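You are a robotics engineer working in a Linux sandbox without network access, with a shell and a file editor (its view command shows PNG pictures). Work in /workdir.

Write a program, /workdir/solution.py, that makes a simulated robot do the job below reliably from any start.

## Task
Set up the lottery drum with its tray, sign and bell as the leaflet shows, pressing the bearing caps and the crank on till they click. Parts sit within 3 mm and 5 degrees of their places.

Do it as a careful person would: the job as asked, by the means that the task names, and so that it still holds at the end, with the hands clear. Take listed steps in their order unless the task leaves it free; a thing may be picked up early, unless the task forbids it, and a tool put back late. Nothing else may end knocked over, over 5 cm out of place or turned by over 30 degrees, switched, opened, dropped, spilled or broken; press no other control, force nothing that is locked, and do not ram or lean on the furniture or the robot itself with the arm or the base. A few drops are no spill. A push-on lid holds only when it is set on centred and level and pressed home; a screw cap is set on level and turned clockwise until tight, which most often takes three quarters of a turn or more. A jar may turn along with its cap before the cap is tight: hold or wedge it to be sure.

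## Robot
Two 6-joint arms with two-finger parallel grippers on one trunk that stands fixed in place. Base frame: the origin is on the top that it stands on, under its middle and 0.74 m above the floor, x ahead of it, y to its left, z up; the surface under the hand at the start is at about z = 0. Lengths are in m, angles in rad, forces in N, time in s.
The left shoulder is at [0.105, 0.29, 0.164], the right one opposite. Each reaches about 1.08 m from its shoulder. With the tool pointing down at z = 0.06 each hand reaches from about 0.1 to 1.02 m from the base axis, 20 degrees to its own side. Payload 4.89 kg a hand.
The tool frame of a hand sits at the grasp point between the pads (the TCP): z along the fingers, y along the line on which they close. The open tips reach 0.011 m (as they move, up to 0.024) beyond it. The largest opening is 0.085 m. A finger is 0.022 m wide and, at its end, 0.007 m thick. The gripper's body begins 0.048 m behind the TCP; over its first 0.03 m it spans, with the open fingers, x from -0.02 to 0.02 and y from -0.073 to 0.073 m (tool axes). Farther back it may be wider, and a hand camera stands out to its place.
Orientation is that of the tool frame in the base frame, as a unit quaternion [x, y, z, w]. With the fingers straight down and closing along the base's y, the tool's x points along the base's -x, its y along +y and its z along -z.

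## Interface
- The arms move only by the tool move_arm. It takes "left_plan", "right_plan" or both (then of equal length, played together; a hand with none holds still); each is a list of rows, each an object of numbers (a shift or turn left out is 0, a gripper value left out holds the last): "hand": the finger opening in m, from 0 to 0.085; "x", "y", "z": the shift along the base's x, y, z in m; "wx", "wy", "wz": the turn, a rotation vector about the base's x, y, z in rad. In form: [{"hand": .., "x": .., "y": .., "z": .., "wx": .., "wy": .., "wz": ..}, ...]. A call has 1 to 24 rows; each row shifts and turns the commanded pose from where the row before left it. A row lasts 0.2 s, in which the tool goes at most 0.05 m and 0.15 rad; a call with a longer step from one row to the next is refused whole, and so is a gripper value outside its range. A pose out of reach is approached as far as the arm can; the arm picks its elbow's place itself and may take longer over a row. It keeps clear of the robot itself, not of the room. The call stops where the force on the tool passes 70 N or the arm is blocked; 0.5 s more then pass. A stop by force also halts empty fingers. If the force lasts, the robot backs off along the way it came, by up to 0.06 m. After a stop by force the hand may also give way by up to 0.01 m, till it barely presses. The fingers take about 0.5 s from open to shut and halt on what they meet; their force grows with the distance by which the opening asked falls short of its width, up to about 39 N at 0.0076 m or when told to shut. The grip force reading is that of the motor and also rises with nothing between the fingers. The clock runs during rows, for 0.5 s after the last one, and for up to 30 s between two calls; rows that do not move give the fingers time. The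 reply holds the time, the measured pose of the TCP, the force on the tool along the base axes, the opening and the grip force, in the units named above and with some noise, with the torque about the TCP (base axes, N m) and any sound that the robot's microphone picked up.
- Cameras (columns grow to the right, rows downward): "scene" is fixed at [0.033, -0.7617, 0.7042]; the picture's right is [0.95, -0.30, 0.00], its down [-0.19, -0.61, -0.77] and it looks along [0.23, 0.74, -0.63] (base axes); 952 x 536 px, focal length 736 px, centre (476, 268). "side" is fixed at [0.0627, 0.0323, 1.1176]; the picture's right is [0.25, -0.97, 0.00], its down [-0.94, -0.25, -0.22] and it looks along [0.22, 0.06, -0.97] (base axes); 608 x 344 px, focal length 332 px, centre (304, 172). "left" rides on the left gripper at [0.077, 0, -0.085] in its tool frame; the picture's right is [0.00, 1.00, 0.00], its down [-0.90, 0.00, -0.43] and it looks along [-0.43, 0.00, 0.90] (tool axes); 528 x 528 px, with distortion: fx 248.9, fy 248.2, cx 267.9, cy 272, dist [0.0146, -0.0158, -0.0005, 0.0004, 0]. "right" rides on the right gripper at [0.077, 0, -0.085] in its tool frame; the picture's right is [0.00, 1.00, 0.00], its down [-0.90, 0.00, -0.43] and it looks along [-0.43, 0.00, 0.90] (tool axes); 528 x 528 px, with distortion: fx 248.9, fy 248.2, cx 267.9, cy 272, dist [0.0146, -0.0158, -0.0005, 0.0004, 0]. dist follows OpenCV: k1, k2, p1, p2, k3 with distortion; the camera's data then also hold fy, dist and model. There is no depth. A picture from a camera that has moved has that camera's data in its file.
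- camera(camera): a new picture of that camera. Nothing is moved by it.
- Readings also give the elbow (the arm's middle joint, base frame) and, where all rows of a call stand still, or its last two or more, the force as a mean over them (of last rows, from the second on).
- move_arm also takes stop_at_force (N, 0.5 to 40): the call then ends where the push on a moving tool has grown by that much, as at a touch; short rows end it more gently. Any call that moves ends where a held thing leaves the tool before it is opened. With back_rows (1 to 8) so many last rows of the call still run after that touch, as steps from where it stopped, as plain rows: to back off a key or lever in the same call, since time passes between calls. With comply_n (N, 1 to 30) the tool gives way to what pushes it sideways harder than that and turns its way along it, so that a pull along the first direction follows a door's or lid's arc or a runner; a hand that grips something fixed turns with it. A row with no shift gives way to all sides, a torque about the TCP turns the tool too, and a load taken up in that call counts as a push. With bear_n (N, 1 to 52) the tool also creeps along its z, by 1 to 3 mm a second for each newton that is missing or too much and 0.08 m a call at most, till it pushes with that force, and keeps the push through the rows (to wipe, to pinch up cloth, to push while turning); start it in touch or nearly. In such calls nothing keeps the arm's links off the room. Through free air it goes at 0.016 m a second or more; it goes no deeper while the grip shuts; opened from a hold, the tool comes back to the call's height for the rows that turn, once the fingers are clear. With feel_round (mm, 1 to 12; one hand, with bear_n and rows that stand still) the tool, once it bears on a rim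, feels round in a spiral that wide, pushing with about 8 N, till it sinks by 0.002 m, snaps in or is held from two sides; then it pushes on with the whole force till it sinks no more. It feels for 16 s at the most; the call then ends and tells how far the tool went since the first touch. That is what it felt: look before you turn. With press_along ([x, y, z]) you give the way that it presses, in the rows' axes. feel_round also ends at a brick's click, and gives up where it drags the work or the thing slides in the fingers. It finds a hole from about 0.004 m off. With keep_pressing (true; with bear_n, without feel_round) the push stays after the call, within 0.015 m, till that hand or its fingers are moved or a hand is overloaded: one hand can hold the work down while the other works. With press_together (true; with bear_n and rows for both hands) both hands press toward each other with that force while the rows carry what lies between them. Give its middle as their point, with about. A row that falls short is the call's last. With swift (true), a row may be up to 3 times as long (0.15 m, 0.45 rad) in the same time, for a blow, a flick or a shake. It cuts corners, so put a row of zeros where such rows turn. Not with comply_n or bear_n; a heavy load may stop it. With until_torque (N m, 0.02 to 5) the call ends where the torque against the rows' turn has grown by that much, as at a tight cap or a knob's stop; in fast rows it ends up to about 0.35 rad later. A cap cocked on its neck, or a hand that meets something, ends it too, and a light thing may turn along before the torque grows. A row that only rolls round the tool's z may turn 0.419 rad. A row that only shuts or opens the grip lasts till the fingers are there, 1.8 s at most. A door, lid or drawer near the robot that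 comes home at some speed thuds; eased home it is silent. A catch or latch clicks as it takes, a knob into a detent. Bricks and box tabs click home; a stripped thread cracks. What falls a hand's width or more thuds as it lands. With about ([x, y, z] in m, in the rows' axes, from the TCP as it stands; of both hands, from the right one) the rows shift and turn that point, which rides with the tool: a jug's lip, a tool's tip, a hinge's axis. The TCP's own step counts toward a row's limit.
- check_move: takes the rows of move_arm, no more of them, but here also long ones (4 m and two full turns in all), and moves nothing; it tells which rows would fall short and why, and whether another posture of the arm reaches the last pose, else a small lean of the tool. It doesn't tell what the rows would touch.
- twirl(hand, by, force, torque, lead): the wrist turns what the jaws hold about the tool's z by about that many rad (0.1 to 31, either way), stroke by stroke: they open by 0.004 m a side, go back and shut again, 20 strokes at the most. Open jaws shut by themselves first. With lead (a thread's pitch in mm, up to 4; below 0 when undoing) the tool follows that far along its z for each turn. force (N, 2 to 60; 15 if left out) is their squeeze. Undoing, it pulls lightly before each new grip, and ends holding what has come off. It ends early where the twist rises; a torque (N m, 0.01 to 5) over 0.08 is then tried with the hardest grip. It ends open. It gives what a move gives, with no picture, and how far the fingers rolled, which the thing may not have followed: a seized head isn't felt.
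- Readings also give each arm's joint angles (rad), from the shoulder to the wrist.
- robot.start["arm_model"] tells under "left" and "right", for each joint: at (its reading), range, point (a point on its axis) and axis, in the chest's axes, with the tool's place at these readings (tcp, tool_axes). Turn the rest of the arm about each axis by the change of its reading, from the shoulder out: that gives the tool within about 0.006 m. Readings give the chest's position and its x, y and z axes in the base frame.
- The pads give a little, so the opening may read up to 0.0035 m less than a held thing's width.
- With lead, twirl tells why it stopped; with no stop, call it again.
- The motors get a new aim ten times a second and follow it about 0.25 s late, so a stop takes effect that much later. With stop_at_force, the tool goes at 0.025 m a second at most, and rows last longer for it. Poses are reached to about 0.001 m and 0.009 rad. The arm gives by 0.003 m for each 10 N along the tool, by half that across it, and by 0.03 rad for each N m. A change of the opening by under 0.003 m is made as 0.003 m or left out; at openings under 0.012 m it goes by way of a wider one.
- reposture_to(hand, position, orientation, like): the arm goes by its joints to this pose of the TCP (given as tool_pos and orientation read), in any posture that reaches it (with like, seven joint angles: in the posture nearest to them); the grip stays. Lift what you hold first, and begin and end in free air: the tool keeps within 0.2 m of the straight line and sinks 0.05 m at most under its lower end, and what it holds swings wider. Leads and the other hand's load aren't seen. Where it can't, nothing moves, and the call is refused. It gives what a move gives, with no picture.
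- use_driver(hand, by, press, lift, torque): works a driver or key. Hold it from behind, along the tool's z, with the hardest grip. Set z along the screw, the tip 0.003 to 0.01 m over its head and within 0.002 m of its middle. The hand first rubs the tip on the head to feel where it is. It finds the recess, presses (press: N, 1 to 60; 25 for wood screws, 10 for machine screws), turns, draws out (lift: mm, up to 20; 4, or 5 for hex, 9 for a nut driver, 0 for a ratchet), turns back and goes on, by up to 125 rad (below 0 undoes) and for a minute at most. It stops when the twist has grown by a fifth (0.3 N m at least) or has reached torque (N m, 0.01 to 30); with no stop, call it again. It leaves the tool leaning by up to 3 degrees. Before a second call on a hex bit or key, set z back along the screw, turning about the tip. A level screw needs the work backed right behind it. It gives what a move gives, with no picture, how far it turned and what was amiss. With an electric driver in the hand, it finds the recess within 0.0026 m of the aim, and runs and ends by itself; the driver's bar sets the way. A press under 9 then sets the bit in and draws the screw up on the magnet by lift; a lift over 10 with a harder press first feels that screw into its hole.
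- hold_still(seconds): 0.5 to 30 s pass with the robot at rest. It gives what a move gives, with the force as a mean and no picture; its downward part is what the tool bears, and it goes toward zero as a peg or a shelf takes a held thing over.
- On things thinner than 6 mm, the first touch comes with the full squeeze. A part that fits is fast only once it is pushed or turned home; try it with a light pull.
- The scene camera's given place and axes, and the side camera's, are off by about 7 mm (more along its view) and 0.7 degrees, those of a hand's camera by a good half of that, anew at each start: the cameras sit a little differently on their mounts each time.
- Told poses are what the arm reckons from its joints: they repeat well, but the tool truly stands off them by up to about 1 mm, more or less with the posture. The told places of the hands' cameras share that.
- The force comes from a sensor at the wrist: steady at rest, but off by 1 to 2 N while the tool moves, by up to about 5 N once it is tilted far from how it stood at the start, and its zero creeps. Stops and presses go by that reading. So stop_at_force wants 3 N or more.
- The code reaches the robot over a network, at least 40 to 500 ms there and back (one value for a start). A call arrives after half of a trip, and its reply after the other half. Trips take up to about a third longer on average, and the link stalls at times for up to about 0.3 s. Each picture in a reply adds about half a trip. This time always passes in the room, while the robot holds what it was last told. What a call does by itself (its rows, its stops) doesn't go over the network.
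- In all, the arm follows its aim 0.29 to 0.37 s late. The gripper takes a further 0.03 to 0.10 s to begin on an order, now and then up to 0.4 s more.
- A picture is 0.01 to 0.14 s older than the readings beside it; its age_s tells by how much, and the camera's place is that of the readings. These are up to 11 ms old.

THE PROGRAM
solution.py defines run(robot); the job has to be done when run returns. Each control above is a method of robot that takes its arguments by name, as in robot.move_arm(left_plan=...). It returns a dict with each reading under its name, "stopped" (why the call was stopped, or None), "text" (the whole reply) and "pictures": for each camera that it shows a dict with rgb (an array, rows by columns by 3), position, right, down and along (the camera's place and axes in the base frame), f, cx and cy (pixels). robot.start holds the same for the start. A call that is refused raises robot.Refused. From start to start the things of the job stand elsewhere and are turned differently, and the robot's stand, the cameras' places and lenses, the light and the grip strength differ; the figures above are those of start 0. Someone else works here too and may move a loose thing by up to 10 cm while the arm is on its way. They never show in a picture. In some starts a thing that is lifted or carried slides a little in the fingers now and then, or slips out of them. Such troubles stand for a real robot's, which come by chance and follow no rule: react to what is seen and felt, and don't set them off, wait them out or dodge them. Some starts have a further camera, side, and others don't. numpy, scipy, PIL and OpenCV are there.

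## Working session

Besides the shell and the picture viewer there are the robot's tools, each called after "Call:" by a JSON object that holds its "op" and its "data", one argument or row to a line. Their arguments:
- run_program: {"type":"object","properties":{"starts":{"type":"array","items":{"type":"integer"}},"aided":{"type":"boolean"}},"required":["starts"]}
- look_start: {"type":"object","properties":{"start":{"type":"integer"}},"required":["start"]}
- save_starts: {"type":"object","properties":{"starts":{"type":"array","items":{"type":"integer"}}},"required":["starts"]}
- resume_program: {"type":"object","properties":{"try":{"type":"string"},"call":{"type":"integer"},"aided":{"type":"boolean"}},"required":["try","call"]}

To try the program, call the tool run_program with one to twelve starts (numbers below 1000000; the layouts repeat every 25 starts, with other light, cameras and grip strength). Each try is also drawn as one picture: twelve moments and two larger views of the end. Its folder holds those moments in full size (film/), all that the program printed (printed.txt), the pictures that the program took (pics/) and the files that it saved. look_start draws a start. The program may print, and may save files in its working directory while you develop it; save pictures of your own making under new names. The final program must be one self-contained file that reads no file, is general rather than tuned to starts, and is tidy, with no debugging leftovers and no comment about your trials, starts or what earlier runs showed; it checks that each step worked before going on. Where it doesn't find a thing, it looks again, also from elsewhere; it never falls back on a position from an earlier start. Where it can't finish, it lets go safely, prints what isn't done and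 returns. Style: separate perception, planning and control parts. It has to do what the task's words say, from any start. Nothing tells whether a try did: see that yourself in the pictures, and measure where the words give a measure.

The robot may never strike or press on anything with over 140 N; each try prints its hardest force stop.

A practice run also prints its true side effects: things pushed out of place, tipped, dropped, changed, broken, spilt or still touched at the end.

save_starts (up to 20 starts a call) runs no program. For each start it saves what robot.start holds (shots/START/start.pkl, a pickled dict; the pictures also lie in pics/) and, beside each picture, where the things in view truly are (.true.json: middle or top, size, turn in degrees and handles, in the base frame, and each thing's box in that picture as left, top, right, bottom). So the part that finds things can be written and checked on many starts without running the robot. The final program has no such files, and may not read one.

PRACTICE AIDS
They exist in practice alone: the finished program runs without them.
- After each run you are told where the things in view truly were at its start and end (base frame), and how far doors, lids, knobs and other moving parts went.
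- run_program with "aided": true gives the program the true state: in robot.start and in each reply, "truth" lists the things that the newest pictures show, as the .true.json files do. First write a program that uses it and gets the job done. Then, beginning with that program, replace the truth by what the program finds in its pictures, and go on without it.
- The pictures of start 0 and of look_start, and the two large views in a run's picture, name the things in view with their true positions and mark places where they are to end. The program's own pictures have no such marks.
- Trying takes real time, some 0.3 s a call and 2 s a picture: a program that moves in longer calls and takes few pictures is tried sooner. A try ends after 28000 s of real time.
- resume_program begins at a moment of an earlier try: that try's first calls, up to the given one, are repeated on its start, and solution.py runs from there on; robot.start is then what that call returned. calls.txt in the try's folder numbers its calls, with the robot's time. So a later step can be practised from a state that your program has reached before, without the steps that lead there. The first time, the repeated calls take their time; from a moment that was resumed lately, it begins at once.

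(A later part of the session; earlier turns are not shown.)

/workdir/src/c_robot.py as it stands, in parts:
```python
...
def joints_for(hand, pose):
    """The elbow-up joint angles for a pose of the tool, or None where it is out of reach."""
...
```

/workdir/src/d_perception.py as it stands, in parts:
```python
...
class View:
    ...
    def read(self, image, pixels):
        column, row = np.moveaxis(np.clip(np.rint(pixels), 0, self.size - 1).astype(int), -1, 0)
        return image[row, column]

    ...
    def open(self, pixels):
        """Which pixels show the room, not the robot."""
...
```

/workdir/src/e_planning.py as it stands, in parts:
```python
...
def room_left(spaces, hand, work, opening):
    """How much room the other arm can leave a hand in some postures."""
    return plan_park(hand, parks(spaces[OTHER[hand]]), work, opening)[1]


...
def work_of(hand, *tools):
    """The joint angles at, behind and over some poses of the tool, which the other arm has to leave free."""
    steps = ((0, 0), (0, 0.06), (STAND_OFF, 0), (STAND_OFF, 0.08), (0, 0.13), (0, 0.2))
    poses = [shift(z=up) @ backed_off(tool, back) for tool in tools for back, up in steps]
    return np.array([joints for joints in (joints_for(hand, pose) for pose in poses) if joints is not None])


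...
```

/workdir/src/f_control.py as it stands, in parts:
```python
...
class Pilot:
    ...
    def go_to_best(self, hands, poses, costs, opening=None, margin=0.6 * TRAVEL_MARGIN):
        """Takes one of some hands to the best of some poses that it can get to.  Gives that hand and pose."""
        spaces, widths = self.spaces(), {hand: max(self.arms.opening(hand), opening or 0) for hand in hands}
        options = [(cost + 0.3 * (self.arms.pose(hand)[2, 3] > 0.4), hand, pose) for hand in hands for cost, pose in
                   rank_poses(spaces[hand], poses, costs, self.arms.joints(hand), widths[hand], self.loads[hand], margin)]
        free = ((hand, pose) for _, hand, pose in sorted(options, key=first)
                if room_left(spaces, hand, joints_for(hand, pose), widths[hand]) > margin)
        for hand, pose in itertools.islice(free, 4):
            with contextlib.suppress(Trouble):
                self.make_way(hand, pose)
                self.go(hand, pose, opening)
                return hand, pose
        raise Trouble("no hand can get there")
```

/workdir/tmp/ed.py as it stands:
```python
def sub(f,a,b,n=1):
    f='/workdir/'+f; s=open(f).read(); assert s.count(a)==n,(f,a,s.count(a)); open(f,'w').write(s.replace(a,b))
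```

```bash
cd /workdir && cat src/g_lookout.py src/h_fitter.py
```

```text
# Likeness from which a thing counts as found without a closer look, as confirmed, and as worth a closer look.
SURE, CONFIRMED, LIKELY = 0.62, 0.5, 0.36
WIDE_LOOK, NEAR_LOOK, CLOSER_LOOKS = 0.36, 0.17, 10
# Seen from the leaflet: the part of the table on which the kit lies, and the spots at which to look for it.
KIT_AREA, KIT_EDGE, TABLE_FRONT, TABLE_BACK = Area(shift(-0.29, 0.035), (0.33, 0.5)), -0.43, -0.7, 0.08
SPOTS = ((-0.26, -0.22), (-0.26, 0.28), (-0.48, 0.14), (-0.12, 0.33), (-0.42, 0.42), (-0.48, -0.18), (-0.3, 0.03), (-0.1, -0.3))


class Lookout:
    """Finds the things with the hands' cameras and keeps the scene up to date."""

    def __init__(self, pilot):
        self.pilot, self.arms, self.scene = pilot, pilot.arms, pilot.scene
        self.hatch_known = False

    def around(self, *left_out):
        return self.scene.bodies(*left_out) + self.pilot.carried()

    def kit_area(self):
        return KIT_AREA._replace(middle=self.scene.poses["leaflet"] @ KIT_AREA.middle)

    def spots(self):
        return [place(self.scene.poses["leaflet"], (x, y, 0.02)) for x, y in SPOTS]

    def look_at(self, point, height, left_out=(), earlier=(), across=None):
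        """A new view of a point from a height, from another side than some earlier views or along a line across a face."""
        bodies = self.scene.bodies(*left_out) + [(MAST, SAME), (ARM_FEET, SAME)]
        hands = [hand for hand in HANDS if not self.pilot.loads[hand]]
        hand, _ = self.pilot.go_to_best(hands, *looks_at(point, height, bodies, [view.eye for view in earlier], across), WIDEST)
        return self.pilot.view(hand)

    def survey(self):
        """Finds the leaflet, the walls and all things of the kit, and calibrates the cameras on the base."""
        arms, pilot, scene = self.arms, self.pilot, self.scene
        views = [pilot.view(hand, arms.robot.start["pictures"].get(hand)) for hand in HANDS]
        arms.nudge({hand: (0.45 - arms.aim[hand][2, 3]) * Z for hand in HANDS}, 8)
        views += [pilot.view(hand) for hand in HANDS]
        views += self._find_leaflet()
        scene.walls = walls_around(scene.poses["leaflet"], views)
        views += [self.look_at(spot, WIDE_LOOK) for spot in self.spots()[:2]]
        self.find("base", views, sure=CONFIRMED)
        for hand in sorted(HANDS, key=lambda hand: arms.pose(hand)[2, 3]):
            views += self._calibrate(hand)
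        for name in ("rack", "drum", "bell", "tray", "crank", "cap 1", "cap 2"):
            with contextlib.suppress(Trouble):
                self.find(name, views)
            if name == "bell":
                pilot.least_pans.clear()

    def _find_leaflet(self):
        views = []
        for y, tilt in ((-0.14, 20), (-0.02, 20), (-0.25, 30), (0.08, 30)):
            poses = [shift(x, y + aside, 0.42) @ turn(-tilt * DEG * Y) @ DOWN for x in (0.36, 0.33) for aside in (0, -0.05, -0.1)]
            free = rank_poses(self.pilot.space("right"), poses, 0.1 * np.arange(6), self.arms.joints("right"), WIDEST)
            if free:
                self.pilot.go("right", min(free, key=first)[1])
                views.append(self.pilot.view("right"))
                score, pose = search_leaflet(views)
                if score > 0.45:
                    self.scene.add("leaflet", pose)
                    return views
        raise Trouble("the leaflet is not to be seen")

    def _calibrate(self, hand):
        """Corrects where a hand's camera sits, from three views of the base that differ by a roll of the wrist."""
        base, views = self.scene.poses["base"], []
        poses = [shift(*base[:2, 3] + (x, y), 0.27) @ DOWN for x in (-0.04, 0, 0.04, 0.08, 0.12) for y in (-0.04, 0, 0.04)]
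        self.pilot.go_to_best([hand], poses, [5 * np.linalg.norm(pose[:2, 3] - base[:2, 3]) for pose in poses])
        posture = self.arms.joints(hand)
        for roll in (-1.9, 0.0, 1.9) if posture[5] < 0 else (1.9, 0.0, -1.9):
            with contextlib.suppress(Trouble):
                self.pilot.go(hand, np.r_[posture[:5], roll])
            views.append(self.pilot.view(hand))
        others = self.around("base")
        self.scene.move("base", fit(BASE, base, views, others, reaches=(10, 6, 3, 2.5), calibrate=True))
        return views

    def _sought(self, name):
        """The shape to look for under a name, and the things that may hide it."""
        scene = self.scene
        shape = scene.whole(name) if name in scene.poses else FULL_RACK if name == "rack" else kind_of(name).shape
        return shape, self.around(*scene.group(name)) + [(MAST, SAME), (ARM_FEET, SAME)]

    def _may_have_fallen(self, name):
        return name in STEPS and name in self.scene.poses

    def _search(self, name, views, area, leaning=False):
        """Likely poses of a thing, with all that sits on it, in an area.  With leaning, also those that overlap others."""
        scene, (shape, others), kind, fallen = self.scene, self._sought(name), kind_of(name), self._may_have_fallen(name)
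        rests = headings(kind.rests if fallen else kind.rests[:1], kind.twins if shape is kind.shape else [SAME])

        def possible(pose):
            x, y, _ = place(inverse(scene.poses["leaflet"]) @ pose, shape.centre)
            return (TABLE_FRONT < x < TABLE_BACK and (y > KIT_EDGE or name in scene.poses)
                    and (leaning or room_among(place(pose, shape.probes), others).min() > -6 * MM))

        found = search(shape, rests, views, area, others, *[scene.floor] * fallen)
        return sorted([entry for entry in found if possible(entry[1])], reverse=True,
                      key=lambda entry: entry[0] + 0.06 * (entry[1][2, :3] @ scene.poses.get(name, rests[0])[2, :3] > 0.9))

    def _closer(self, name, pose):
        """Looks at a likely pose from several sides.  Gives the best pose around there, its likeness and the views."""
        (shape, others), fallen = self._sought(name), self._may_have_fallen(name)
        point, views = place(pose, shape.centre), []
        for _ in range(2 + fallen):
            views.append(self.look_at(point, NEAR_LOOK + 0.1 * (shape.radius > 0.08), self.scene.group(name), views))
        found = self._search(name, views, Area(shift(*point[:2]), (0.03 + shape.radius,) * 2)) + [polish(shape, pose, views, others)]
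        if not fallen:
            return *max(found, key=first), views
        found += [judged(shape, niche, views, others, SEATED) for niche in self.scene.niches(name)]
        found += [(score - 0.04, pose) for score, pose in search_tumbled(shape, views, point, others)]
        score, pose = max(found, key=first)
        return score, self._right_way_up(name, pose, views) if score > CONFIRMED else pose, views

    def _right_way_up(self, name, pose, views):
        """Of a part's pose and the same upside down, the one in which its plain patch looks plain."""
        patch = PLAIN_PATCHES.get(name.split()[0])
        if patch is None:
            return pose
        centre = kind_of(name).shape.centre
        poses = [pose, pose @ turn(np.pi * Y, centre)]
        if not any(unevenness(patch, pose, views) for pose in poses):
            with contextlib.suppress(Trouble):
                views.append(self.look_at(place(pose, centre), NEAR_LOOK, [name], across=pose[:3, :3] @ patch.normals[0]))
        return min(poses, key=lambda pose: min(unevenness(patch, pose, views), default=0.15) - 0.01 * pose[2, 2])

    def find(self, name, views=None, sure=SURE):
        """Looks for a thing, first where it was last and then all over the table, until the pictures confirm it."""
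        scene, views, checked, best = self.scene, [] if views is None else views, [], (CONFIRMED, None)
        spots, shape, fallen = self.spots()[2 if views else 0:], kind_of(name).shape, self._may_have_fallen(name)
        plainness = 0.1 * name.startswith("cap")  # many things look a little like a cap
        if name in scene.poses:
            last = place(scene.poses[name], shape.centre) * (1, 1, 0) + 0.02 * Z
            spots = [last, last] + sorted(spots, key=lambda spot: np.linalg.norm(spot - last))
        for spot in [None] * bool(views) + spots:
            with contextlib.suppress(Trouble):
                if spot is not None:
                    views.append(self.look_at(spot, 0.28, scene.group(name), views[-2:]))
                area = self.kit_area() if spot is None else Area(shift(*spot[:2]), (0.2, 0.2))
                for score, pose in self._search(name, views, area, fallen)[:4 + 2 * fallen]:
                    # A part that leans on something looks little like one that lies flat.
                    least = min(0.12 + 0.03 * len(checked), LIKELY) if fallen else LIKELY
                    point = place(pose, shape.centre)
                    if score < least or any(np.linalg.norm(point - old) < max(0.025, 0.8 * shape.radius * fallen) for old in checked):
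                        continue
                    if score < sure + plainness:
                        if len(checked) >= CLOSER_LOOKS:
                            continue
                        checked.append(point)
                        score, pose, close = self._closer(name, pose)
                        views += close
                    best = max(best, (score, pose), key=first)
                    if score > CONFIRMED + 2 * plainness + 0.05 * fallen:
                        return self._enter(name, pose)
        if best[1] is None:
            raise Trouble(f"the {name} is not to be found")
        return self._enter(name, best[1])

    def _enter(self, name, pose):
        scene = self.scene
        seated = self._may_have_fallen(name) and scene.sits(name, pose)
        if name == "drum":
            self.hatch_known = not self._may_have_fallen(name)
        if name in scene.poses:
            scene.move(name, pose)
        elif name == "rack":
            for part, seat in RACK_PLACES.items():
                scene.add(part, pose @ seat, "rack")
        scene.add(name, pose, ("drum" if name == "crank" else "base") if seated else None)
        scene.doubtful.discard(name)
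        if seated:
            scene.centre(name)

    def clear_doubts(self):
        """Finds again what was not where it had been."""
        scene = self.scene
        for name in [name for name in ("base", "rack", *STEPS) if name in scene.doubtful and name in scene.poses]:
            if scene.holders[name]:
                self.find("rack" if scene.holders[name] == "rack" else "base")
                if self.shows(name, self.views_of(name, 2)) > LIKELY:
                    scene.doubtful.discard(name)
                    continue
            self.find(name, sure=1.0)

    def views_of(self, name, count):
        shape, pose, views = kind_of(name).shape, self.scene.poses[name], []
        top = place(pose, shape.corners)[:, 2].max()
        for _ in range(count):
            views.append(self.look_at(place(pose, shape.centre), max(top + 0.08, NEAR_LOOK), self.scene.group(name), views))
        return views

    def shows(self, name, views):
        """How well some views show a thing at the place where it is taken to be."""
        return judged(kind_of(name).shape, self.scene.poses[name], views, self.around(name), SEATED)[0]

    def confirm(self, name, views):
        """Makes sure that a part sits in its place; where some views leave a doubt, by two close ones."""
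        if self.shows(name, views) < CONFIRMED and self.shows(name, self.views_of(name, 2)) < LIKELY:
            self.scene.doubtful.add(name)
            raise Trouble(f"the {name} is not to be seen in its place")

    def measure(self, name, views):
        """Takes a thing's exact pose from close views."""
        shape, others = kind_of(name).shape, self.around(name)
        pose = fit(shape, self.scene.poses[name], views, others)
        if likeness(shape, pose, views, others)[0] < LIKELY:
            self.scene.doubtful.add(name)
            raise Trouble(f"the {name} is not where it was")
        self.scene.move(name, pose)

    def review(self, view):
        """Checks the loose things in a view, and follows up those that have been moved."""
        scene, moved = self.scene, []
        for name in [name for name, holder in scene.holders.items() if holder is None and name != "leaflet"]:
            shape, pose, others = kind_of(name).shape, scene.poses[name], self.around(name)
            if likeness(shape, pose, [view], others)[1] < 0.3 or self.shows(name, [view]) > LIKELY:
                continue
            for score, found in self._search(name, [view], Area(shift(*pose[:2, 3]), (0.13, 0.13)))[:1]:
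                if score > CONFIRMED + 0.1 and np.linalg.norm(place(found, shape.centre) - place(pose, shape.centre)) > 4 * MM:
                    scene.move(name, found)
                    moved.append(name)
        if moved:
            raise Trouble(f"the {' and the '.join(moved)} had been moved")

    def drum_roll(self, span):
        """Looks how far the mounted drum is turned from where the leaflet shows it.  An unseen hatch is taken to be below."""
        scene, views = self.scene, self.views_of("drum", 2)
        self.measure("base", views)
        others = self.around(*scene.group("drum"))
        score, pose = search_roll(scene.whole("drum"), scene.seat("drum") @ turn(scene.roll_of("drum") * X), views, others, span)
        if score < LIKELY:
            raise Trouble("the drum is not to be seen on its posts")
        if not self.hatch_known and "crank" not in scene.group("drum"):
            contrasts, faces = hatch_contrasts(pose, views), pose @ DRUM_FACES
            self.hatch_known = contrasts.max() > 0.08
            pose = faces[np.argmax(contrasts if self.hatch_known else -faces[:, 2, 2])]
        scene.move("drum", pose)
        scene.centre("drum")
        return scene.roll_of("drum")

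HARDEST_PRESS = 52.0


def _ring(radius, count):
    return [radius * np.array([np.cos(angle), np.sin(angle)]) for angle in np.arange(count) * 2 * np.pi / count]


# Where a part is tried, aside from where its seat is seen: on the base's top, and across the axle.
PECKS = [offset for radius, count in ((1.0, 6), (1.9, 11), (2.9, 12)) for offset in _ring(0, 1) + _ring(radius * MM, count)]
CRANK_PECKS = np.array([(0, 0), (0, 2.5), (2.5, 0), (0, -2.5), (-2.5, 0), (0, 5), (2.5, 2.5), (-2.5, 2.5), (0, 7.5)]) * MM


def in_pads(tool, pose, grasp):
    """A part's pose in the tool's frame once the pads have centred and squared it."""
    error = inverse(pose @ grasp.tool) @ tool
    slide = np.r_[error[:3, 3], Rotation.from_matrix(error[:3, :3]).as_rotvec()] * (1, 0, 1, 0, 1, 0)
    return inverse(grasp.tool @ twist(slide))


class Fitter:
    """The skills of the job: to pick, to set down, to seat, to press and to turn.  Each checks its outcome."""

    def __init__(self, lookout):
        self.lookout, self.pilot, self.arms, self.scene = lookout, lookout.pilot, lookout.arms, lookout.scene

    def _approach(self, hand, goal, opening=None):
        """Brings a hand down to a pose after a look from above.  Gives that view and one from the pose."""
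        self.pilot.go_over(hand, goal, opening)
        views = [self.pilot.view(hand)]
        sunk = self._track(hand, views)
        self.lookout.review(views[0])
        self.pilot.come_down(hand, shift(z=sunk) @ goal)
        views.append(self.pilot.view(hand))
        self._track(hand, views)
        return views

    def _track(self, hand, views):
        """Follows up where a held part is in the fingers.  Tells how much lower it hangs than it did."""
        load = self.pilot.loads[hand]
        if load is None:
            return 0.0
        if self.arms.opening(hand) < 0.4 * load.grasp.width:
            raise Trouble("the hand lost its hold")
        pose = slid_in_hand(load.shape, load.gripped, views)
        self.pilot.loads[hand] = load._replace(pose=pose)
        return (self.arms.pose(hand) @ (load.pose - pose))[2, 3]

    def _leave(self, hand, opening):
        self.arms.set_fingers(hand, opening)
        self.arms.straight(hand, backed_off(self.arms.aim[hand], STAND_OFF), 0.01)

    def pick(self, name, carry):
        arms, scene, hand, grasp = self.arms, self.scene, carry.hand, carry.grasp
        shape = kind_of(name).shape
        views = self._approach(hand, backed_off(scene.poses[name] @ grasp.tool, STAND_OFF), carry.opening)
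        self.lookout.measure(name, views[1:])
        tool = scene.poses[name] @ grasp.tool
        try:
            if arms.feel(hand, backed_off(tool, 0.75 * STAND_OFF), 6, 0.005) or arms.feel(hand, tool, 6, 0.005):
                raise Trouble("the fingers met something on the way to it")
            arms.settle(hand, tool)
            held = in_pads(arms.pose(hand), scene.poses[name], grasp)
            if between_pads(shape, scene.poses[name], self.pilot.view(hand)) < 0.3:
                raise Trouble("it is not between the fingers")
            arms.set_fingers(hand, 0)
            if abs(arms.opening(hand) - grasp.width) > 4.5 * MM:
                raise Trouble("the fingers did not shut on it")
        except Trouble:
            scene.doubtful.add(name)
            self._leave(hand, carry.opening)
            raise
        self.pilot.loads[hand] = Load(shape, held, held, name, grasp, carry.target)
        scene.remove(name)
        if arms.feel(hand, shift(z=LIFT) @ arms.aim[hand], 15, 0.005):
            raise Trouble("it did not lift freely")

    def note_drops(self):
        """Gives up the loads that are no longer between the fingers."""
        for hand, load in self.pilot.loads.items():
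            if load:
                with contextlib.suppress(Trouble):
                    self.arms.rest(hand)
                if self.arms.opening(hand) < 0.4 * load.grasp.width:
                    print(f"The {load.name} slipped out of the {hand} hand.")
                    self.pilot.loads[hand] = None
                    self.scene.add(load.name, shift(*self.arms.pose(hand)[:2, 3]) @ kind_of(load.name).rests[0])
                    self.scene.doubtful.add(load.name)

    def _let_go(self, hand, pose, holder=None):
        load = self.pilot.loads[hand]
        self.pilot.loads[hand] = None
        self.scene.add(load.name, pose, holder)
        self._leave(hand, release_opening(load.grasp))

    def set_down(self, hand, stop):
        """Sets the held part down on the table."""
        arms, loads = self.arms, self.pilot.loads
        self._approach(hand, shift(z=0.025) @ stop @ inverse(loads[hand].pose))
        tool = stop @ inverse(loads[hand].pose)
        if not arms.feel(hand, shift(z=0.012) @ tool, 4) and not arms.feel(hand, shift(z=-0.012) @ tool, 4, 1.5 * MM):
            raise Trouble("it did not come to rest on the table")
        self.scene.doubtful.add(loads[hand].name)
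        self._let_go(hand, stop)

    def drag(self, name, drag):
        """Draws a part over the table with the shut fingertips."""
        arms, scene, hand = self.arms, self.scene, drag.hand
        self._approach(hand, shift(z=0.03) @ drag.tool, 0.0)
        scene.doubtful.add(name)
        if arms.feel(hand, shift(z=-4 * MM) @ drag.tool, 4, 1.5 * MM):
            arms.feel(hand, shift(*drag.way - MM * Z) @ arms.aim[hand], 15, 0.005)
            scene.move(name, shift(*(arms.pose(hand) - drag.tool)[:2, 3]) @ scene.poses[name])
        arms.nudge({hand: 0.05 * Z}, 5)

    def _tool_for(self, hand, relative, out=0.0):
        """The tool's pose with the held part at a pose on the base, or so far out of it."""
        load = self.pilot.loads[hand]
        return self.scene.poses["base"] @ shift(*out * STEPS[load.name].side) @ relative @ inverse(load.pose)

    def _short_of(self, hand, relative):
        """How far the held part has yet to slide to a pose on the base."""
        load = self.pilot.loads[hand]
        now = inverse(self.scene.poses["base"]) @ self.arms.pose(hand) @ load.pose
        return (now - relative)[:3, 3] @ STEPS[load.name].side

    def _line_up(self, hand, relative, out):
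        """Takes the held part straight out so far from a pose on the base, and then exactly before that pose."""
        arms, load, tool = self.arms, self.pilot.loads[hand], self._tool_for(hand, relative, out)
        way = (out - self._short_of(hand, relative)) * self.scene.poses["base"][:3, :3] @ STEPS[load.name].side
        arms.play({hand: rows_to(arms.aim[hand], shift(*way) @ arms.aim[hand], 0.005) + [tool] * 2})
        arms.settle(hand, tool, load.pose[:3, 3])

    def _peck(self, hand, relative, out):
        """Lowers the held part toward a pose on the base from so far over it.  Tells how far over it it lands."""
        self._line_up(hand, relative, out)
        landed = self.arms.feel(hand, shift(z=-out - 0.01) @ self.arms.aim[hand], 6, 1.2 * MM)
        return self._short_of(hand, relative) if landed else -np.inf

    def _slide_in(self, hand, relative):
        """Lowers the held part into its seat.  Where it lands on the rim, it is lifted and tried a little aside."""
        entry, landings = STEPS[self.pilot.loads[hand].name].entry, []
        self.arms.feel(hand, self._tool_for(hand, relative, entry + 3 * MM), 5, 0.005)
        out = self._short_of(hand, relative) + 1.5 * MM
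        for offset in PECKS:
            landings.append(self._peck(hand, shift(*offset) @ relative, out))
            if not -7 * MM < landings[-1] < entry + 0.015:
                break
            if landings[-1] < np.clip(max(landings) - 0.75 * entry, min(0.3 * entry, 3 * MM), 0.012):
                return
            out = min(landings) + entry + 2 * MM
        self._line_up(hand, relative, out + 0.012)
        raise Trouble("it did not go into its seat")

    def seat(self, hand, target):
        """Lowers the held part into its place on the base and lets go."""
        name, relative = self.pilot.loads[hand].name, inverse(self.scene.poses["base"]) @ target
        hover = self._tool_for(hand, relative, 0.11 if name == "drum" else STEPS[name].entry + 0.025)
        self.lookout.measure("base", self._approach(hand, hover))
        self._slide_in(hand, relative)
        self._let_go(hand, self.scene.poses["base"] @ relative, "base")

    def press_cap(self, name):
        """Presses a seated cap down with the shut fingertips, harder and harder, until it clicks."""
        arms, clicks, lift = self.arms, self.arms.clicks, 0.025
        poses, costs = cap_presses(self.scene.seat(name), np.sign(STEPS[name].seat[0, 3]))
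        hand, over = self.pilot.go_to_best(HANDS, [shift(z=lift) @ pose for pose in poses], costs, 0.0, 2 * MM)
        touched = arms.feel(hand, shift(z=-lift - 6 * MM) @ over, 5, 2 * MM)
        seated = touched and arms.pose(hand)[2, 3] < over[2, 3] - lift + 4 * MM
        for force in np.linspace(16, HARDEST_PRESS, 5) if seated else []:
            if arms.clicks == clicks:
                arms.bear(hand, -Z, force)
        arms.nudge({hand: 0.05 * Z}, 5)
        if arms.clicks == clicks:
            self.scene.doubtful.add(name)
            raise Trouble("it did not click" if seated else "it does not sit on its post")

    def _push_on(self, hand, relative, stand):
        """Pushes the held crank along the axle against the other hand, the harder the farther on it is.

        Tells whether it went home; if not, it is drawn off again.
        """
        arms, helper, clicks, entry = self.arms, OTHER[hand], self.arms.clicks, STEPS["crank"].entry
        side, zeros = self.scene.poses["base"][:3, 0], {each: arms.force(each) for each in HANDS}

        def left():
            return self._short_of(hand, relative) + (stand - arms.pose(helper))[:3, 3] @ side

        for _ in range(45):
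            push = (arms.force(hand) - zeros[hand]) @ side
            if arms.clicks > clicks or push > np.interp(left(), (4 * MM, 11 * MM), (HARDEST_PRESS, 10)) or left() < -7 * MM:
                break
            arms.creep(hand, -1.3 * MM * side, zeros[hand], stand)
        home = arms.clicks > clicks or (push > HARDEST_PRESS and left() < 2 * MM)
        arms.unload(zeros)
        for _ in range(0 if home else 16):
            if left() < entry + 2 * MM:
                arms.creep(hand, 2 * MM * side, zeros[hand], stand)
        return home

    def press_crank(self, hand, target, backing):
        """Presses the held crank onto the axle until it clicks, while the other hand backs the axle's far end."""
        arms, scene, helper, entry = self.arms, self.scene, OTHER[hand], STEPS["crank"].entry
        relative, behind = inverse(scene.poses["base"]) @ target, inverse(scene.poses["base"]) @ backing
        views = self._approach(helper, scene.poses["base"] @ shift(-BACKING_GAP) @ behind, 0.0)
        views += self._approach(hand, self._tool_for(hand, relative, entry + 0.008))
        self.lookout.measure("base", views)
        stand = scene.poses["base"] @ behind
        try:
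            if arms.feel(helper, stand, 4, 2 * MM):
                if gap(stand, arms.pose(helper))[0] > 3 * MM:
                    raise Trouble("the hand behind the axle met something")
                stand = arms.pose(helper)
            for offset in CRANK_PECKS:
                arms.settle(helper, stand)
                self._line_up(hand, shift(0, *offset) @ relative, entry + 4 * MM)
                if self._push_on(hand, relative, stand):
                    break
            else:
                self._line_up(hand, relative, entry + 0.008)
                raise Trouble("it did not click")
        finally:
            arms.nudge({helper: -BACKING_GAP * scene.poses["base"][:3, 0]}, 2)
        self._let_go(hand, scene.poses["base"] @ relative, "drum")

    def turn_drum(self, goal, span, tolerance):
        """Turns the mounted drum by its faces to an angle, from within a span of where it was."""
        arms, scene, opening = self.arms, self.scene, DRUM_GRIP.width * MM + RELEASE_GAP
        for _ in range(8):
            missing = wrap(goal - self.lookout.drum_roll(span))
            if abs(missing) < tolerance:
                return
            stroke = plan_stroke(self.pilot.spaces(*scene.group("drum")), scene.seat("drum"), missing)
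            if stroke is None:
                return
            hand, span = stroke.hand, 45 * DEG if "crank" in scene.group("drum") else 20 * DEG
            self.pilot.make_way(hand, *stroke.poses[::8])
            self._approach(hand, backed_off(stroke.poses[0], STAND_OFF), opening)
            try:
                if not arms.feel(hand, stroke.poses[0], 5, 0.005):
                    arms.settle(hand, stroke.poses[0])
                    arms.set_fingers(hand, 0)
                    start = arms.pose(hand)
                    arms.play({hand: stroke.poses[1:]}, stop_at_force=20)
                    scene.move("drum", arms.pose(hand) @ inverse(start) @ scene.poses["drum"])
            finally:
                self._leave(hand, opening)
```

```bash
cd /workdir && cat src/i_job.py src/b_parts.py; cat exp/drops.py exp/d1.py
```

```text
# =============================================================================
# The job
# =============================================================================

ATTEMPTS = 8
CRANK_ROLLS = np.array([90, -90, 70, -70, 110, -110]) * DEG


class Job:
    """Goes through the leaflet's steps in order, and tries a step anew when it has gone wrong."""

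    def __init__(self, robot):
        self.arms, self.scene = Arms(robot), Scene()
        self.pilot = Pilot(self.arms, self.scene)
        self.lookout = Lookout(self.pilot)
        self.fitter = Fitter(self.lookout)
        self.clicked = set()

    def seated(self, name):
        return self.scene.holders.get(name) in ("base", "drum") and name not in self.scene.doubtful

    def done(self, name):
        return self.seated(name) and (name in self.clicked or not name.startswith("cap"))

    def holder(self, name):
        return next((hand for hand, load in self.pilot.loads.items() if load and load.name == name), None)

    def bodies(self, name):
        return self.pilot.obstacles(name) + [(ARM_FEET, SAME)]

    def stops(self, name):
        area = self.lookout.kit_area()._replace(reach=(0.2, 0.36))
        return free_stops(kind_of(name), grid_of(area, 0.02).reshape(-1, 3), self.bodies(name))

    def pick(self, name, carry):
        with self.pilot.working_at(carry.hand, self.scene.poses[name] @ carry.grasp.tool):
            self.fitter.pick(name, carry)

    def put(self, skill, hand, target):
        with self.pilot.working_at(hand, target @ inverse(self.pilot.loads[hand].pose)):
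            skill(hand, target)

    def put_aside(self, hand):
        load = self.pilot.loads[hand]
        for stops in self.stops(load.name):
            stop = plan_put(self.pilot.space(hand, alone=True), load, stops)
            if stop is not None:
                return self.put(self.fitter.set_down, hand, stop)
        raise Trouble(f"there is no place to set the {load.name} down")

    def lay_ready(self, name, targets, leads_on):
        """Gives a carry of a part to one of the targets.  Where there is none, the part is first moved elsewhere."""
        scene, kind = self.scene, kind_of(name)
        fitting = grasps_of(kind.shape, kind.grips)
        for _ in range(5):
            spaces, pose = self.pilot.spaces(name), scene.poses[name]
            if carry := plan_carry(spaces, kind.shape, fitting, pose, targets, leads_on):
                return carry
            if not (fitting := usable(spaces, kind.shape, fitting, targets, leads_on)):
                scene.doubtful.add("base")
                raise Trouble("no hand has room at its place")
            if relay := plan_relay(spaces, kind, fitting, pose, targets, self.stops(name), leads_on):
                self.pick(name, relay)
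                self.put(self.fitter.set_down, relay.hand, relay.target)
            elif not scene.holders[name] and (drag := plan_drag(spaces, kind.shape, pose, self.bodies(name))):
                with self.pilot.working_at(drag.hand, drag.tool):
                    self.fitter.drag(name, drag)
            else:
                break
            self.lookout.clear_doubts()
        scene.doubtful.add(name)
        self.pilot.leeway += 0.03
        raise Trouble("no hand can take it to its place")

    def fetch(self, name, targets, leads_on):
        """Gets a part into a hand that can take it to one of the targets.  Gives that hand and target."""
        for _ in range(3):
            if not self.holder(name):
                self.pick(name, self.lay_ready(name, targets, leads_on))
            hand = self.holder(name)
            target = plan_put(self.pilot.space(hand, alone=True), self.pilot.loads[hand], targets, leads_on)
            if target is not None:
                return hand, target
            self.put_aside(hand)
            self.lookout.clear_doubts()
        raise Trouble("it does not lie right in the hand")

    def fit_part(self, name):
        clicks = self.arms.clicks
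        if not self.seated(name):
            targets = [self.scene.seat(name) @ twin for twin in (DRUM_FACES if name == "drum" else kind_of(name).twins)]
            hand, target = self.fetch(name, targets, anyhow)
            self.put(self.fitter.seat, hand, target)
            if not name.startswith("cap"):
                self.lookout.confirm(name, [self.pilot.view(hand)])
        if name.startswith("cap"):
            if self.arms.clicks == clicks:
                self.fitter.press_cap(name)
            self.clicked.add(name)

    def fit_crank(self):
        """The crank goes on with its arm about level, so the drum is first turned to match."""
        scene = self.scene

        def targets(rolls):
            return [scene.seat("crank") @ turn(roll * X) for roll in rolls]

        def backing(hand, target, tool):
            base, spaces = scene.poses["base"], self.pilot.spaces("crank")
            return plan_backing(spaces[hand], backings(spaces[OTHER[hand]], base), base, target, tool)

        def backed(*way):
            return backing(*way) is not None

        rolls = CRANK_ROLLS
        if not self.holder("crank"):
            carry = self.lay_ready("crank", targets(rolls), backed)
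            self.fitter.turn_drum(rotation_between(SAME, inverse(scene.seat("crank")) @ carry.target)[0], 20 * DEG, 7 * DEG)
        if np.abs(rolls - scene.roll_of("drum")).min() < 10 * DEG:
            rolls = [scene.roll_of("drum")]
        hand, target = self.fetch("crank", targets(rolls), backed)
        stand = backing(hand, target, target @ inverse(self.pilot.loads[hand].pose))
        with self.pilot.working_at(OTHER[hand], stand):
            self.fitter.press_crank(hand, target, stand)
        swing = -0.5 * scene.roll_of("crank")  # the crank's weight turns the drum part of the way back
        scene.move("drum", scene.poses["drum"] @ turn(swing * X))

    def level_drum(self):
        """Turns the drum until its hatch is on top, as the leaflet shows it, and sees that the crank is on."""
        self.fitter.turn_drum(0.0, 50 * DEG, 2.5 * DEG)
        self.lookout.confirm("crank", [self.pilot.view(hand) for hand in HANDS])

    def inspect(self):
        """Looks whether the loose parts still sit in their places."""
        views = self.lookout.views_of("base", 2)
        self.lookout.measure("base", views)
        for name in ("tray", "sign", "bell"):
            if self.seated(name):
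                self.lookout.confirm(name, views)
        self.fitter.turn_drum(0.0, 20 * DEG, 3.5 * DEG)

    def persist(self, title, action):
        """Tries an action until it works.  A part that will not go to its place is set down and gripped anew."""
        for attempt in range(ATTEMPTS):
            try:
                self.fitter.note_drops()
                self.lookout.clear_doubts()
                if attempt % 3 == 2 and self.holder(title):
                    self.put_aside(self.holder(title))
                return action()
            except Trouble as trouble:
                print(f"{title}: {trouble}.")
        if not self.done(title):
            raise Trouble(f"gave up on the {title}")

    def do_step(self, name):
        source = "rack" if name in RACK_PLACES else name
        if source not in self.scene.poses and not self.holder(name):
            self.lookout.find(source)
        if name != "crank":
            self.fit_part(name)
        elif not self.seated(name):
            self.fit_crank()
        if name == "crank":
            self.level_drum()

    def assemble(self):
        self.lookout.survey()
        for _ in range(3):
            for name in STEPS:
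                if not self.done(name):
                    self.persist(name, functools.partial(self.do_step, name))
            self.persist("last look", self.inspect)
            if all(map(self.done, STEPS)):
                return

    def withdraw(self):
        """Sets down what is still held and takes both hands clear."""
        self.fitter.note_drops()
        for hand in HANDS:
            with contextlib.suppress(Trouble):
                if self.pilot.loads[hand]:
                    self.put_aside(hand)
        for hand in 2 * sorted(HANDS, key=lambda hand: self.arms.pose(hand)[2, 3]):
            with contextlib.suppress(Trouble):
                self.pilot.park(hand)


def run(robot):
    job = Job(robot)
    try:
        job.assemble()
    except Trouble as trouble:
        print(f"Stopped: {trouble}.")
    job.withdraw()
    missing = [name for name in STEPS if not job.done(name)]
    print(f"Not done: {', '.join(missing)}." if missing else "The lottery drum is set up.")

# =============================================================================
# The kit: shapes in millimetres.  The base's x runs along the axle to the crank.
# =============================================================================

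BASE_TOP = 22.0
POST_X, AXLE_Y, AXLE_Z = 39.0, 35.0, 117.0
POST_HEIGHT = 116.0
SIGN_AT, TRAY_AT, BELL_AT = (-88.0, 40.0), (0.0, -74.0), (-85.0, -68.0)
RACK_TOP, RACK_PITCH = 24.0, 55.0
CRANK_THROW = 46.0


def _octagon(apothem, x):
    radius = apothem / np.cos(22.5 * DEG)
    return [(x, radius * np.cos(a), radius * np.sin(a)) for a in (22.5 + 45 * np.arange(8)) * DEG]


def _on_leaflet(corners, colour, proud=0.2):
    """A patch of print, given along and up the leaning sheet."""
    sheet = shift(-96.5 * MM, 0, 2 * MM) @ turn(30 * DEG * Y)
    return Solid(place(sheet, np.array([(x, -u, v) for u, v in corners for x in (-proud, 3.0)]) * MM), colour)


BASE = Shape(
    [box((-125, 125), (-110, 110), (0, BASE_TOP), "brown"),
     turned([(BASE_TOP, 17.5), (29.5, 16), (31, 14)], "black", centre=(*BELL_AT, 0))],
    rectangle(-POST_X, AXLE_Y, 13, 41, BASE_TOP) + rectangle(POST_X, AXLE_Y, 13, 41, BASE_TOP)
    + rectangle(*SIGN_AT, 51, 7, BASE_TOP) + rectangle(*TRAY_AT, 72, 52, BASE_TOP), spacing=4 * MM)
POST = Shape(
    [plate([(-34, 0), (34, 0), (15, 91), (-15, 91)], 12, "wood"),
     plate([(-20, -16), (20, -16), (20, 0), (-20, 0)], 12, "wood")]
    + [plate([(5.5 * s, 91), (15 * s, 91), (15 * s, 114.5), (13.5 * s, POST_HEIGHT), (7.5 * s, POST_HEIGHT),
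              (5.5 * s, 113)], 12, "wood") for s in (-1, 1)])
SIGN = Shape(
    [plate([(-25, -14), (25, -14), (25, 81), (20, 86), (-20, 86), (-25, 81)], 6, "card")],
    [edge for s in (-1, 1) for edge in outline([(-22, 3 * s, 5), (22, 3 * s, 5), (22, 3 * s, 79), (-22, 3 * s, 79)], s * Y)])
RACK = Shape(
    [box((-42.5, 42.5), (-80, 80), (0, RACK_TOP), "rack")],
    rectangle(0, -RACK_PITCH, 42, 14, RACK_TOP) + rectangle(0, 0, 42, 14, RACK_TOP) + rectangle(0, RACK_PITCH, 52, 8, RACK_TOP),
    spacing=4 * MM)
RACK_PLACES = {"post 1": shift(0, -RACK_PITCH * MM, RACK_TOP * MM), "post 2": shift(0, 0, RACK_TOP * MM),
               "sign": shift(0, RACK_PITCH * MM, RACK_TOP * MM)}
FULL_RACK = joined((RACK, np.eye(4)), *zip((POST, POST, SIGN), RACK_PLACES.values()))
TRAY = Shape(
    [Solid(np.array([(i * x, j * y, z) for x, y in ((34.8, 22), (32, 24.8)) for i in (-1, 1) for j in (-1, 1)
                     for z in (0.5, 19.6)]) * MM, "red")], rectangle(0, 0, 64.5, 44.5, 19.6))
DRUM = Shape(
    [Solid(np.array(_octagon(69.3, -27) + _octagon(69.3, 27)) * MM, "wood"),
     Solid(np.array(_octagon(63.5, -27.1) + _octagon(63.5, 27.1)) * MM, "red"),
     box((-18, 18), (-20, 20), (60, 69.5), "gold"),
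     turned([(-32, 9), (32, 9)], "gold", axis=0),
     turned([(-48, 5), (64.5, 5), (66, 3.7)], "steel", axis=0)], spacing=3.5 * MM)
CAP = Shape([box((-18.5, 18.5), (-9.5, 9.5), (0, 22), "black")], spacing=2 * MM)
CRANK = Shape(
    [turned([(0, 11), (24, 11)], "black", axis=0),
     box((18, 24), (-6.5, 6.5), (-CRANK_THROW - 6, 0), "black"),
     turned([(24, 8), (28, 11), (53, 11), (56, 9.3)], "red", axis=0, centre=(0, 0, -CRANK_THROW))], spacing=2 * MM)
BELL = Shape(
    [turned([(0, 24.5), (2, 24), (10, 20)], "gold"),
     turned([(10, 20), (34, 16.8), (39, 13.5), (42, 7)], "gold"),
     turned([(42, 5), (78, 8.3), (88, 8.3), (93, 7), (96, 4.8)], "handle")])
LEAFLET = Shape(
    [_on_leaflet([(-210, 0), (210, 0), (210, 303), (-210, 303)], "white", 0.0),
     _on_leaflet([(-198, 216), (-141, 194), (-106, 221), (-163, 243)], "brown"),
     _on_leaflet([(-146, 35), (-90, 13), (-56, 42), (-112, 50)], "brown"),
     _on_leaflet([(63, 13), (91, 13), (91, 81), (63, 81)], "brown"),
     _on_leaflet([(113, 13), (141, 13), (141, 81), (113, 81)], "brown"),
     _on_leaflet([(29, 226), (56, 214), (72, 233), (42, 243)], "red")], spacing=8 * MM)
# The table to the right of the kit, seen from the leaflet: other work lies there, and the hands keep off it.
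NEXT_PLACE = Shape([box((-450, -130), (-900, -385), (0, 32))], spacing=40 * MM)
NEXT_STAND = Shape([box((-110, 100), (-900, -500), (0, 270))], spacing=40 * MM)


# A grip: the point between the pads, the line on which they close, the width there (mm), how far the
# fingertips may go beyond the point (mm, best first), and what the grip costs compared with the best one.
Grip = namedtuple("Grip", "point axis width depths cost")
# A kind of part: its shape, the turns that leave it looking the same, the poses it can rest in, the grips
# for fitting it, and more grips for picking it up from where it has fallen.
Kind = namedtuple("Kind", "shape twins rests grips spares", defaults=[(), ()])


def _resting(shape, *turns):
    """The poses of a shape lying on z = 0, middle over the origin, after each of some turns."""
    poses = [turn(np.array(vector) * DEG) for vector in turns]
    return [shift(*-place(pose, shape.centre)[:2], -place(pose, shape.corners)[:, 2].min()) @ pose for pose in poses]


def _all_round(point, line, width, depths, count):
    """Grips from all sides on something round that runs along x or z."""
    return [Grip(point, turn(angle * line)[:3, :3] @ Y, width, depths, 0) for angle in np.arange(count) * np.pi / count]


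SAME, HALF_TURN = np.eye(4), turn(np.pi * Z)
DRUM_FACES = [turn(k * 45 * DEG * X) for k in range(8)]
SIX_SIDES = ((0, 0, 0), (90, 0, 0), (-90, 0, 0), (0, 90, 0), (0, -90, 0), (180, 0, 0))
KINDS = {
    "base": Kind(BASE, [SAME], [SAME]),
    "leaflet": Kind(LEAFLET, [SAME], [SAME]),
    "rack": Kind(RACK, [SAME], [SAME]),
    "post": Kind(POST, [SAME, HALF_TURN], _resting(POST, *SIX_SIDES[:3]),
                 [Grip((0, 0, 94), Y, 12, (20,), 0), Grip((0, 0, 100), X, 30, (8, 4, 1), 0.5), Grip((0, 0, 96), X, 30, (-2, -5), 1.25)],
                 [Grip((0, 0, -9), X, 40, (3, 0), 0.8), Grip((0, 0, 0), Y, 12, (8,), 0.3),
                  Grip((0, 0, 35), Y, 12, (0,), 0.3), Grip((0, 0, 108), X, 30, (3, 0), 1.2)]),
    "sign": Kind(SIGN, [SAME, HALF_TURN], _resting(SIGN, *SIX_SIDES[:5]),
                 [Grip((0, 0, 64), Y, 6, (18,), 0)] + [Grip((0, 0, z), X, 50, (-9,), 1.5) for z in (45, 70)],
                 [Grip((0, 0, z), X, 50, (10, 1.5, -1.4, -4.7, -9), 0.5 + abs(z - 50) / 80) for z in (45, 70, 10)]
                 + [Grip((0, 0, 36), Y, 6, (0,), 0.3), Grip((0, 0, 5), Y, 6, (10,), 0.3)]),
    "tray": Kind(TRAY, [SAME, HALF_TURN], _resting(TRAY, *SIX_SIDES),
                 [Grip((0, 0, 13), axis, width, depths, cost + extra) for axis, width, cost in ((Y, 50, 0), (X, 70, 0.4))
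                  for depths, extra in (((6,), 0), ((3, 0), 0.8))]),
    "drum": Kind(DRUM, [SAME], _resting(DRUM, *[(45 * k, 0, 0) for k in range(8)]),
                 [Grip((0, 0, 0), X, 54, (-31, -38), 0)],
                 [Grip((0, 0, 0), X, 54, (-45, -52), 0.5)]
                 + [grip._replace(cost=2) for x in (-42, 48) for grip in _all_round((x, 0, 0), X, 10, (7, 1), 4)]),
    "cap": Kind(CAP, [SAME, HALF_TURN], _resting(CAP, *SIX_SIDES),
                [Grip((0, y, 13), X, 37, (7, 3), abs(y) / 20) for y in (0, -4, 4)],
                [Grip((0, 0, 11), axis, width, (6, 2, -1), 0.3) for axis, width in ((X, 37), (Y, 19), (Z, 22))]),
    "crank": Kind(CRANK, [SAME], _resting(CRANK, (-90, 0, 0), (90, 0, 0)),
                  [Grip((41, 0, -CRANK_THROW), Z, 22, (7, 4, 2), 0)],
                  _all_round((41, 0, -CRANK_THROW), X, 22, (7, 2), 4)[:2] + _all_round((9, 0, 0), X, 22, (7, 2), 4)),
    "bell": Kind(BELL, [turn(a * Z) for a in np.arange(4) * 90 * DEG], _resting(BELL, (0, 0, 0), (101.5, 0, 0)),
                 _all_round((0, 0, 78), Z, 16, (16, 6, 0), 6), _all_round((0, 0, 56), Z, 13, (8, 2), 12)),
}


def _points(*ranges):
    return np.array(list(itertools.product(*(np.unique(np.linspace(*ends, 16)) for ends in ranges)))) * MM


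# Some parts have the same outline when upside down.  These patches are plain at the right end and not at the other.
Patch = namedtuple("Patch", "points normals")
PLAIN_PATCHES = {"tray": Patch(_points((-32, 32), (-22, 22), (0.5, 0.5)), np.array([-Z])),
                 "cap": Patch(_points((-16, 16), (-7, 7), (22, 22)), np.array([Z])),
                 "sign": Patch(_points((-21, 21), (0, 0), (-10, 1)), np.array([Y, -Y]))}
HATCH, BESIDE_HATCH = _points((-13, 13), (-15, 15), (69.3, 69.3)), _points((-22.5, -22.5), (-22, 22), (69.3, 69.3))


def _seat(x, y, z, quarter_turns=0):
    return shift(x * MM, y * MM, z * MM) @ turn(quarter_turns * 90 * DEG * Z)


# The leaflet's steps in order: each part's place on the base, over what length it slides in, and from which side.
Step = namedtuple("Step", "seat entry side", defaults=[Z])
STEPS = {
    "post 1": Step(_seat(-POST_X, AXLE_Y, BASE_TOP, 1), 16 * MM),
    "post 2": Step(_seat(POST_X, AXLE_Y, BASE_TOP, 1), 16 * MM),
    "tray": Step(_seat(*TRAY_AT, BASE_TOP - 5), 5 * MM),
    "drum": Step(_seat(0, AXLE_Y, AXLE_Z), 29 * MM),
    "cap 1": Step(_seat(-POST_X, AXLE_Y, 128, 1), 10 * MM),
    "cap 2": Step(_seat(POST_X, AXLE_Y, 128, 1), 10 * MM),
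    "crank": Step(_seat(52, AXLE_Y, AXLE_Z), 14 * MM, X),
    "sign": Step(_seat(*SIGN_AT, BASE_TOP), 14 * MM),
    "bell": Step(_seat(*BELL_AT, BASE_TOP), 9 * MM),
}


def kind_of(name):
    return KINDS[name.split()[0]]
# test harness: lets a part go somewhere on its route, to exercise the recovery
DROP={}   # name -> how many drops are left
class DG: rng=None
_follow=Arms.follow
def follow(s,hand,poses,rooms,opening=None):
    load=G.job.pilot.loads[hand]
    if load and DROP.get(load.name) and len(poses)>12 and traceback.extract_stack()[-4].name=='_approach':
        DROP[load.name]-=1; u=DG.rng.uniform(0.03,1.0); k=max(2,int(u*len(poses)))
        play=s.play
        def last(plans,opening=None,**o):
            rows=plans[hand]
            if len(rows)>20: play({hand:rows[:-20]}); rows=rows[-20:]
            R=s._rows(hand,rows); R[max(len(R)-2,0)]['hand']=float(min(load.grasp.width+0.005,WIDEST)); s.reading=s.robot.move_arm(**{hand+'_plan':R+[{}]*3}); s.aim[hand]=rows[-1]
        s.play=last
        try: _follow(s,hand,poses[:k],rooms[:k])
        finally: del s.play
        say('INJECTED DROP',load.name,'at %.2f'%u,place(s.pose(hand)@load.pose,load.shape.centre).round(3))
        s.set_fingers(hand,0.0)
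        raise Trouble('the hand lost its hold')
    return _follow(s,hand,poses,rooms,opening)
Arms.follow=follow
_run2=run
def run(robot):
    seed=int(abs(robot.start['left_tool_pos'][0]*1e4+robot.start['pictures']['left']['f']*1e3)); DG.rng=np.random.default_rng(seed)
    for name in ['sign',DG.rng.choice(['post 1','post 2','bell']),DG.rng.choice(['drum','cap 1','cap 2'])]: DROP[str(name)]=1
    print('drops',*DROP)
    _run2(robot)
```

```bash
cd /workdir && cp -r src src_bak9 && python - <<'E'
exec(open('tmp/ed.py').read())
sub('src/f_control.py',"room_left(spaces, hand, joints_for(hand, pose), widths[hand]) > margin)","room_left(spaces, hand, work_of(hand, pose), widths[hand]) > margin)")
E
cat tmp/par.sh; cat tmp/t70.py | head -60; cat tmp/t52.py | head -80
```

```text
#!/bin/bash
# usage: par.sh script n...
s=$1; shift
printf '%s\n' "$@" | OMP_NUM_THREADS=1 xargs -P 2 -I{} sh -c "timeout 280 python $s {} > /workdir/tmp/par_{}.txt 2>&1 || echo {} TIMEOUT >> /workdir/tmp/par_{}.txt"
for n in "$@"; do cat /workdir/tmp/par_$n.txt; rm /workdir/tmp/par_$n.txt; done
exec(open('/workdir/tmp/dry.py').read())
import io
np.set_printoptions(precision=2,suppress=True,linewidth=200)
ATTEMPTS=2
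FALLEN=pickle.load(open('/workdir/tmp/fallen.pkl','rb'))
def setup(n,name):
    job=upto(n,name); sc=job.scene; _,_,rel,tilt=next(f for f in FALLEN if f[:2]==(n,name))
    sc.add(name,sc.poses['base']@rel); job.clicked={'cap 1','cap 2'}-{name}
    job.arms.nudge({hand: (0.45 - job.arms.aim[hand][2, 3]) * Z for hand in HANDS}, 8)
    return job,tilt
if sys.argv[0].endswith('t70.py'):
  for a in sys.argv[1:]:
    n,_,only=a.partition(':'); n=int(n)
    for name in [f[1] for f in FALLEN if f[0]==n and f[1].replace(' ','').startswith(only)]:
        job,tilt=setup(n,name); sc=job.scene; sh=kind_of(name).shape; c=place(sc.poses[name],sh.centre)
        if room_among(place(sc.poses[name],sh.probes),sc.bodies(name,'rack')).min()<-6*MM: print(n,name,'collides'); continue
        t=time.time(); o=io.StringIO()
        with contextlib.redirect_stdout(o), contextlib.suppress(Trouble): job.persist(name,functools.partial(job.do_step,name))
        print(n,'%-6s'%name,'tilt %3.0f'%tilt,c,'OK  ' if job.done(name) else 'FAIL','%.0fs'%(time.time()-t),*[l.partition(':')[2] or l for l in LOGS],o.getvalue().replace('\n',' ')[:90],flush=True)
exec(open('/workdir/tmp/dry.py').read())
np.set_printoptions(precision=2,suppress=True,linewidth=200)
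ATTEMPTS=2
_pr=plan_route
def plan_route(space,a,b,w,load=None,lowest=0):
    r=_pr(space,a,b,w,load,lowest)
    if r is None and 'park' in [f.name for f in traceback.extract_stack()]: LOGS.append('np')
    elif r is None:
        print('NO ROUTE',space.hand,LOGS[-1:],'pans',np.array(space.pans),'w',round(w,3),'load',load and load.name,[f.name for f in traceback.extract_stack()[-6:-1]])
        for q in(a,b):
            p,h,room=_rise(space,q,w,load,lowest); print('   ',q,forward(space.hand,q)[0][0][:3,3],why(space,q,w,load),'rise to %.2f'%h[-1],why(space,p[-1],w,load))
        print('    other',JOB.arms.joints(OTHER[space.hand]),JOB.arms.pose(OTHER[space.hand])[:3,3])
        G[0]+=1
        if G[0]>8: raise SystemExit
    return r
_cd=Pilot.come_down
def cd(s,hand,goal):
    try: _cd(s,hand,goal)
    except Trouble:
        q=reach_all(hand,between(s.arms.aim[hand],goal)); print('NO WAY DOWN',hand,s.arms.aim[hand][:3,3],goal[:3,3],q is not None and why(s.space(hand),q,s.arms.opening(hand),s.loads[hand])); raise
Pilot.come_down=cd
_f=Job.lay_ready
def fe(s,name,targets,lo):
    try: return _f(s,name,targets,lo)
    except Trouble as e:
        if 'no hand can take' in str(e):
            print('PICK',name,s.scene.poses[name][:3,3]); explain(s,name,s.scene.poses[name],3); print('SEAT',targets[0][:3,3]); explain(s,name,targets[0],3); raise SystemExit
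        raise
Job.lay_ready=fe
G=[0]
for n in map(int,sys.argv[1:]):
    G[0]=0; print('==',n)
    try: dry(n)
    except SystemExit: pass
```

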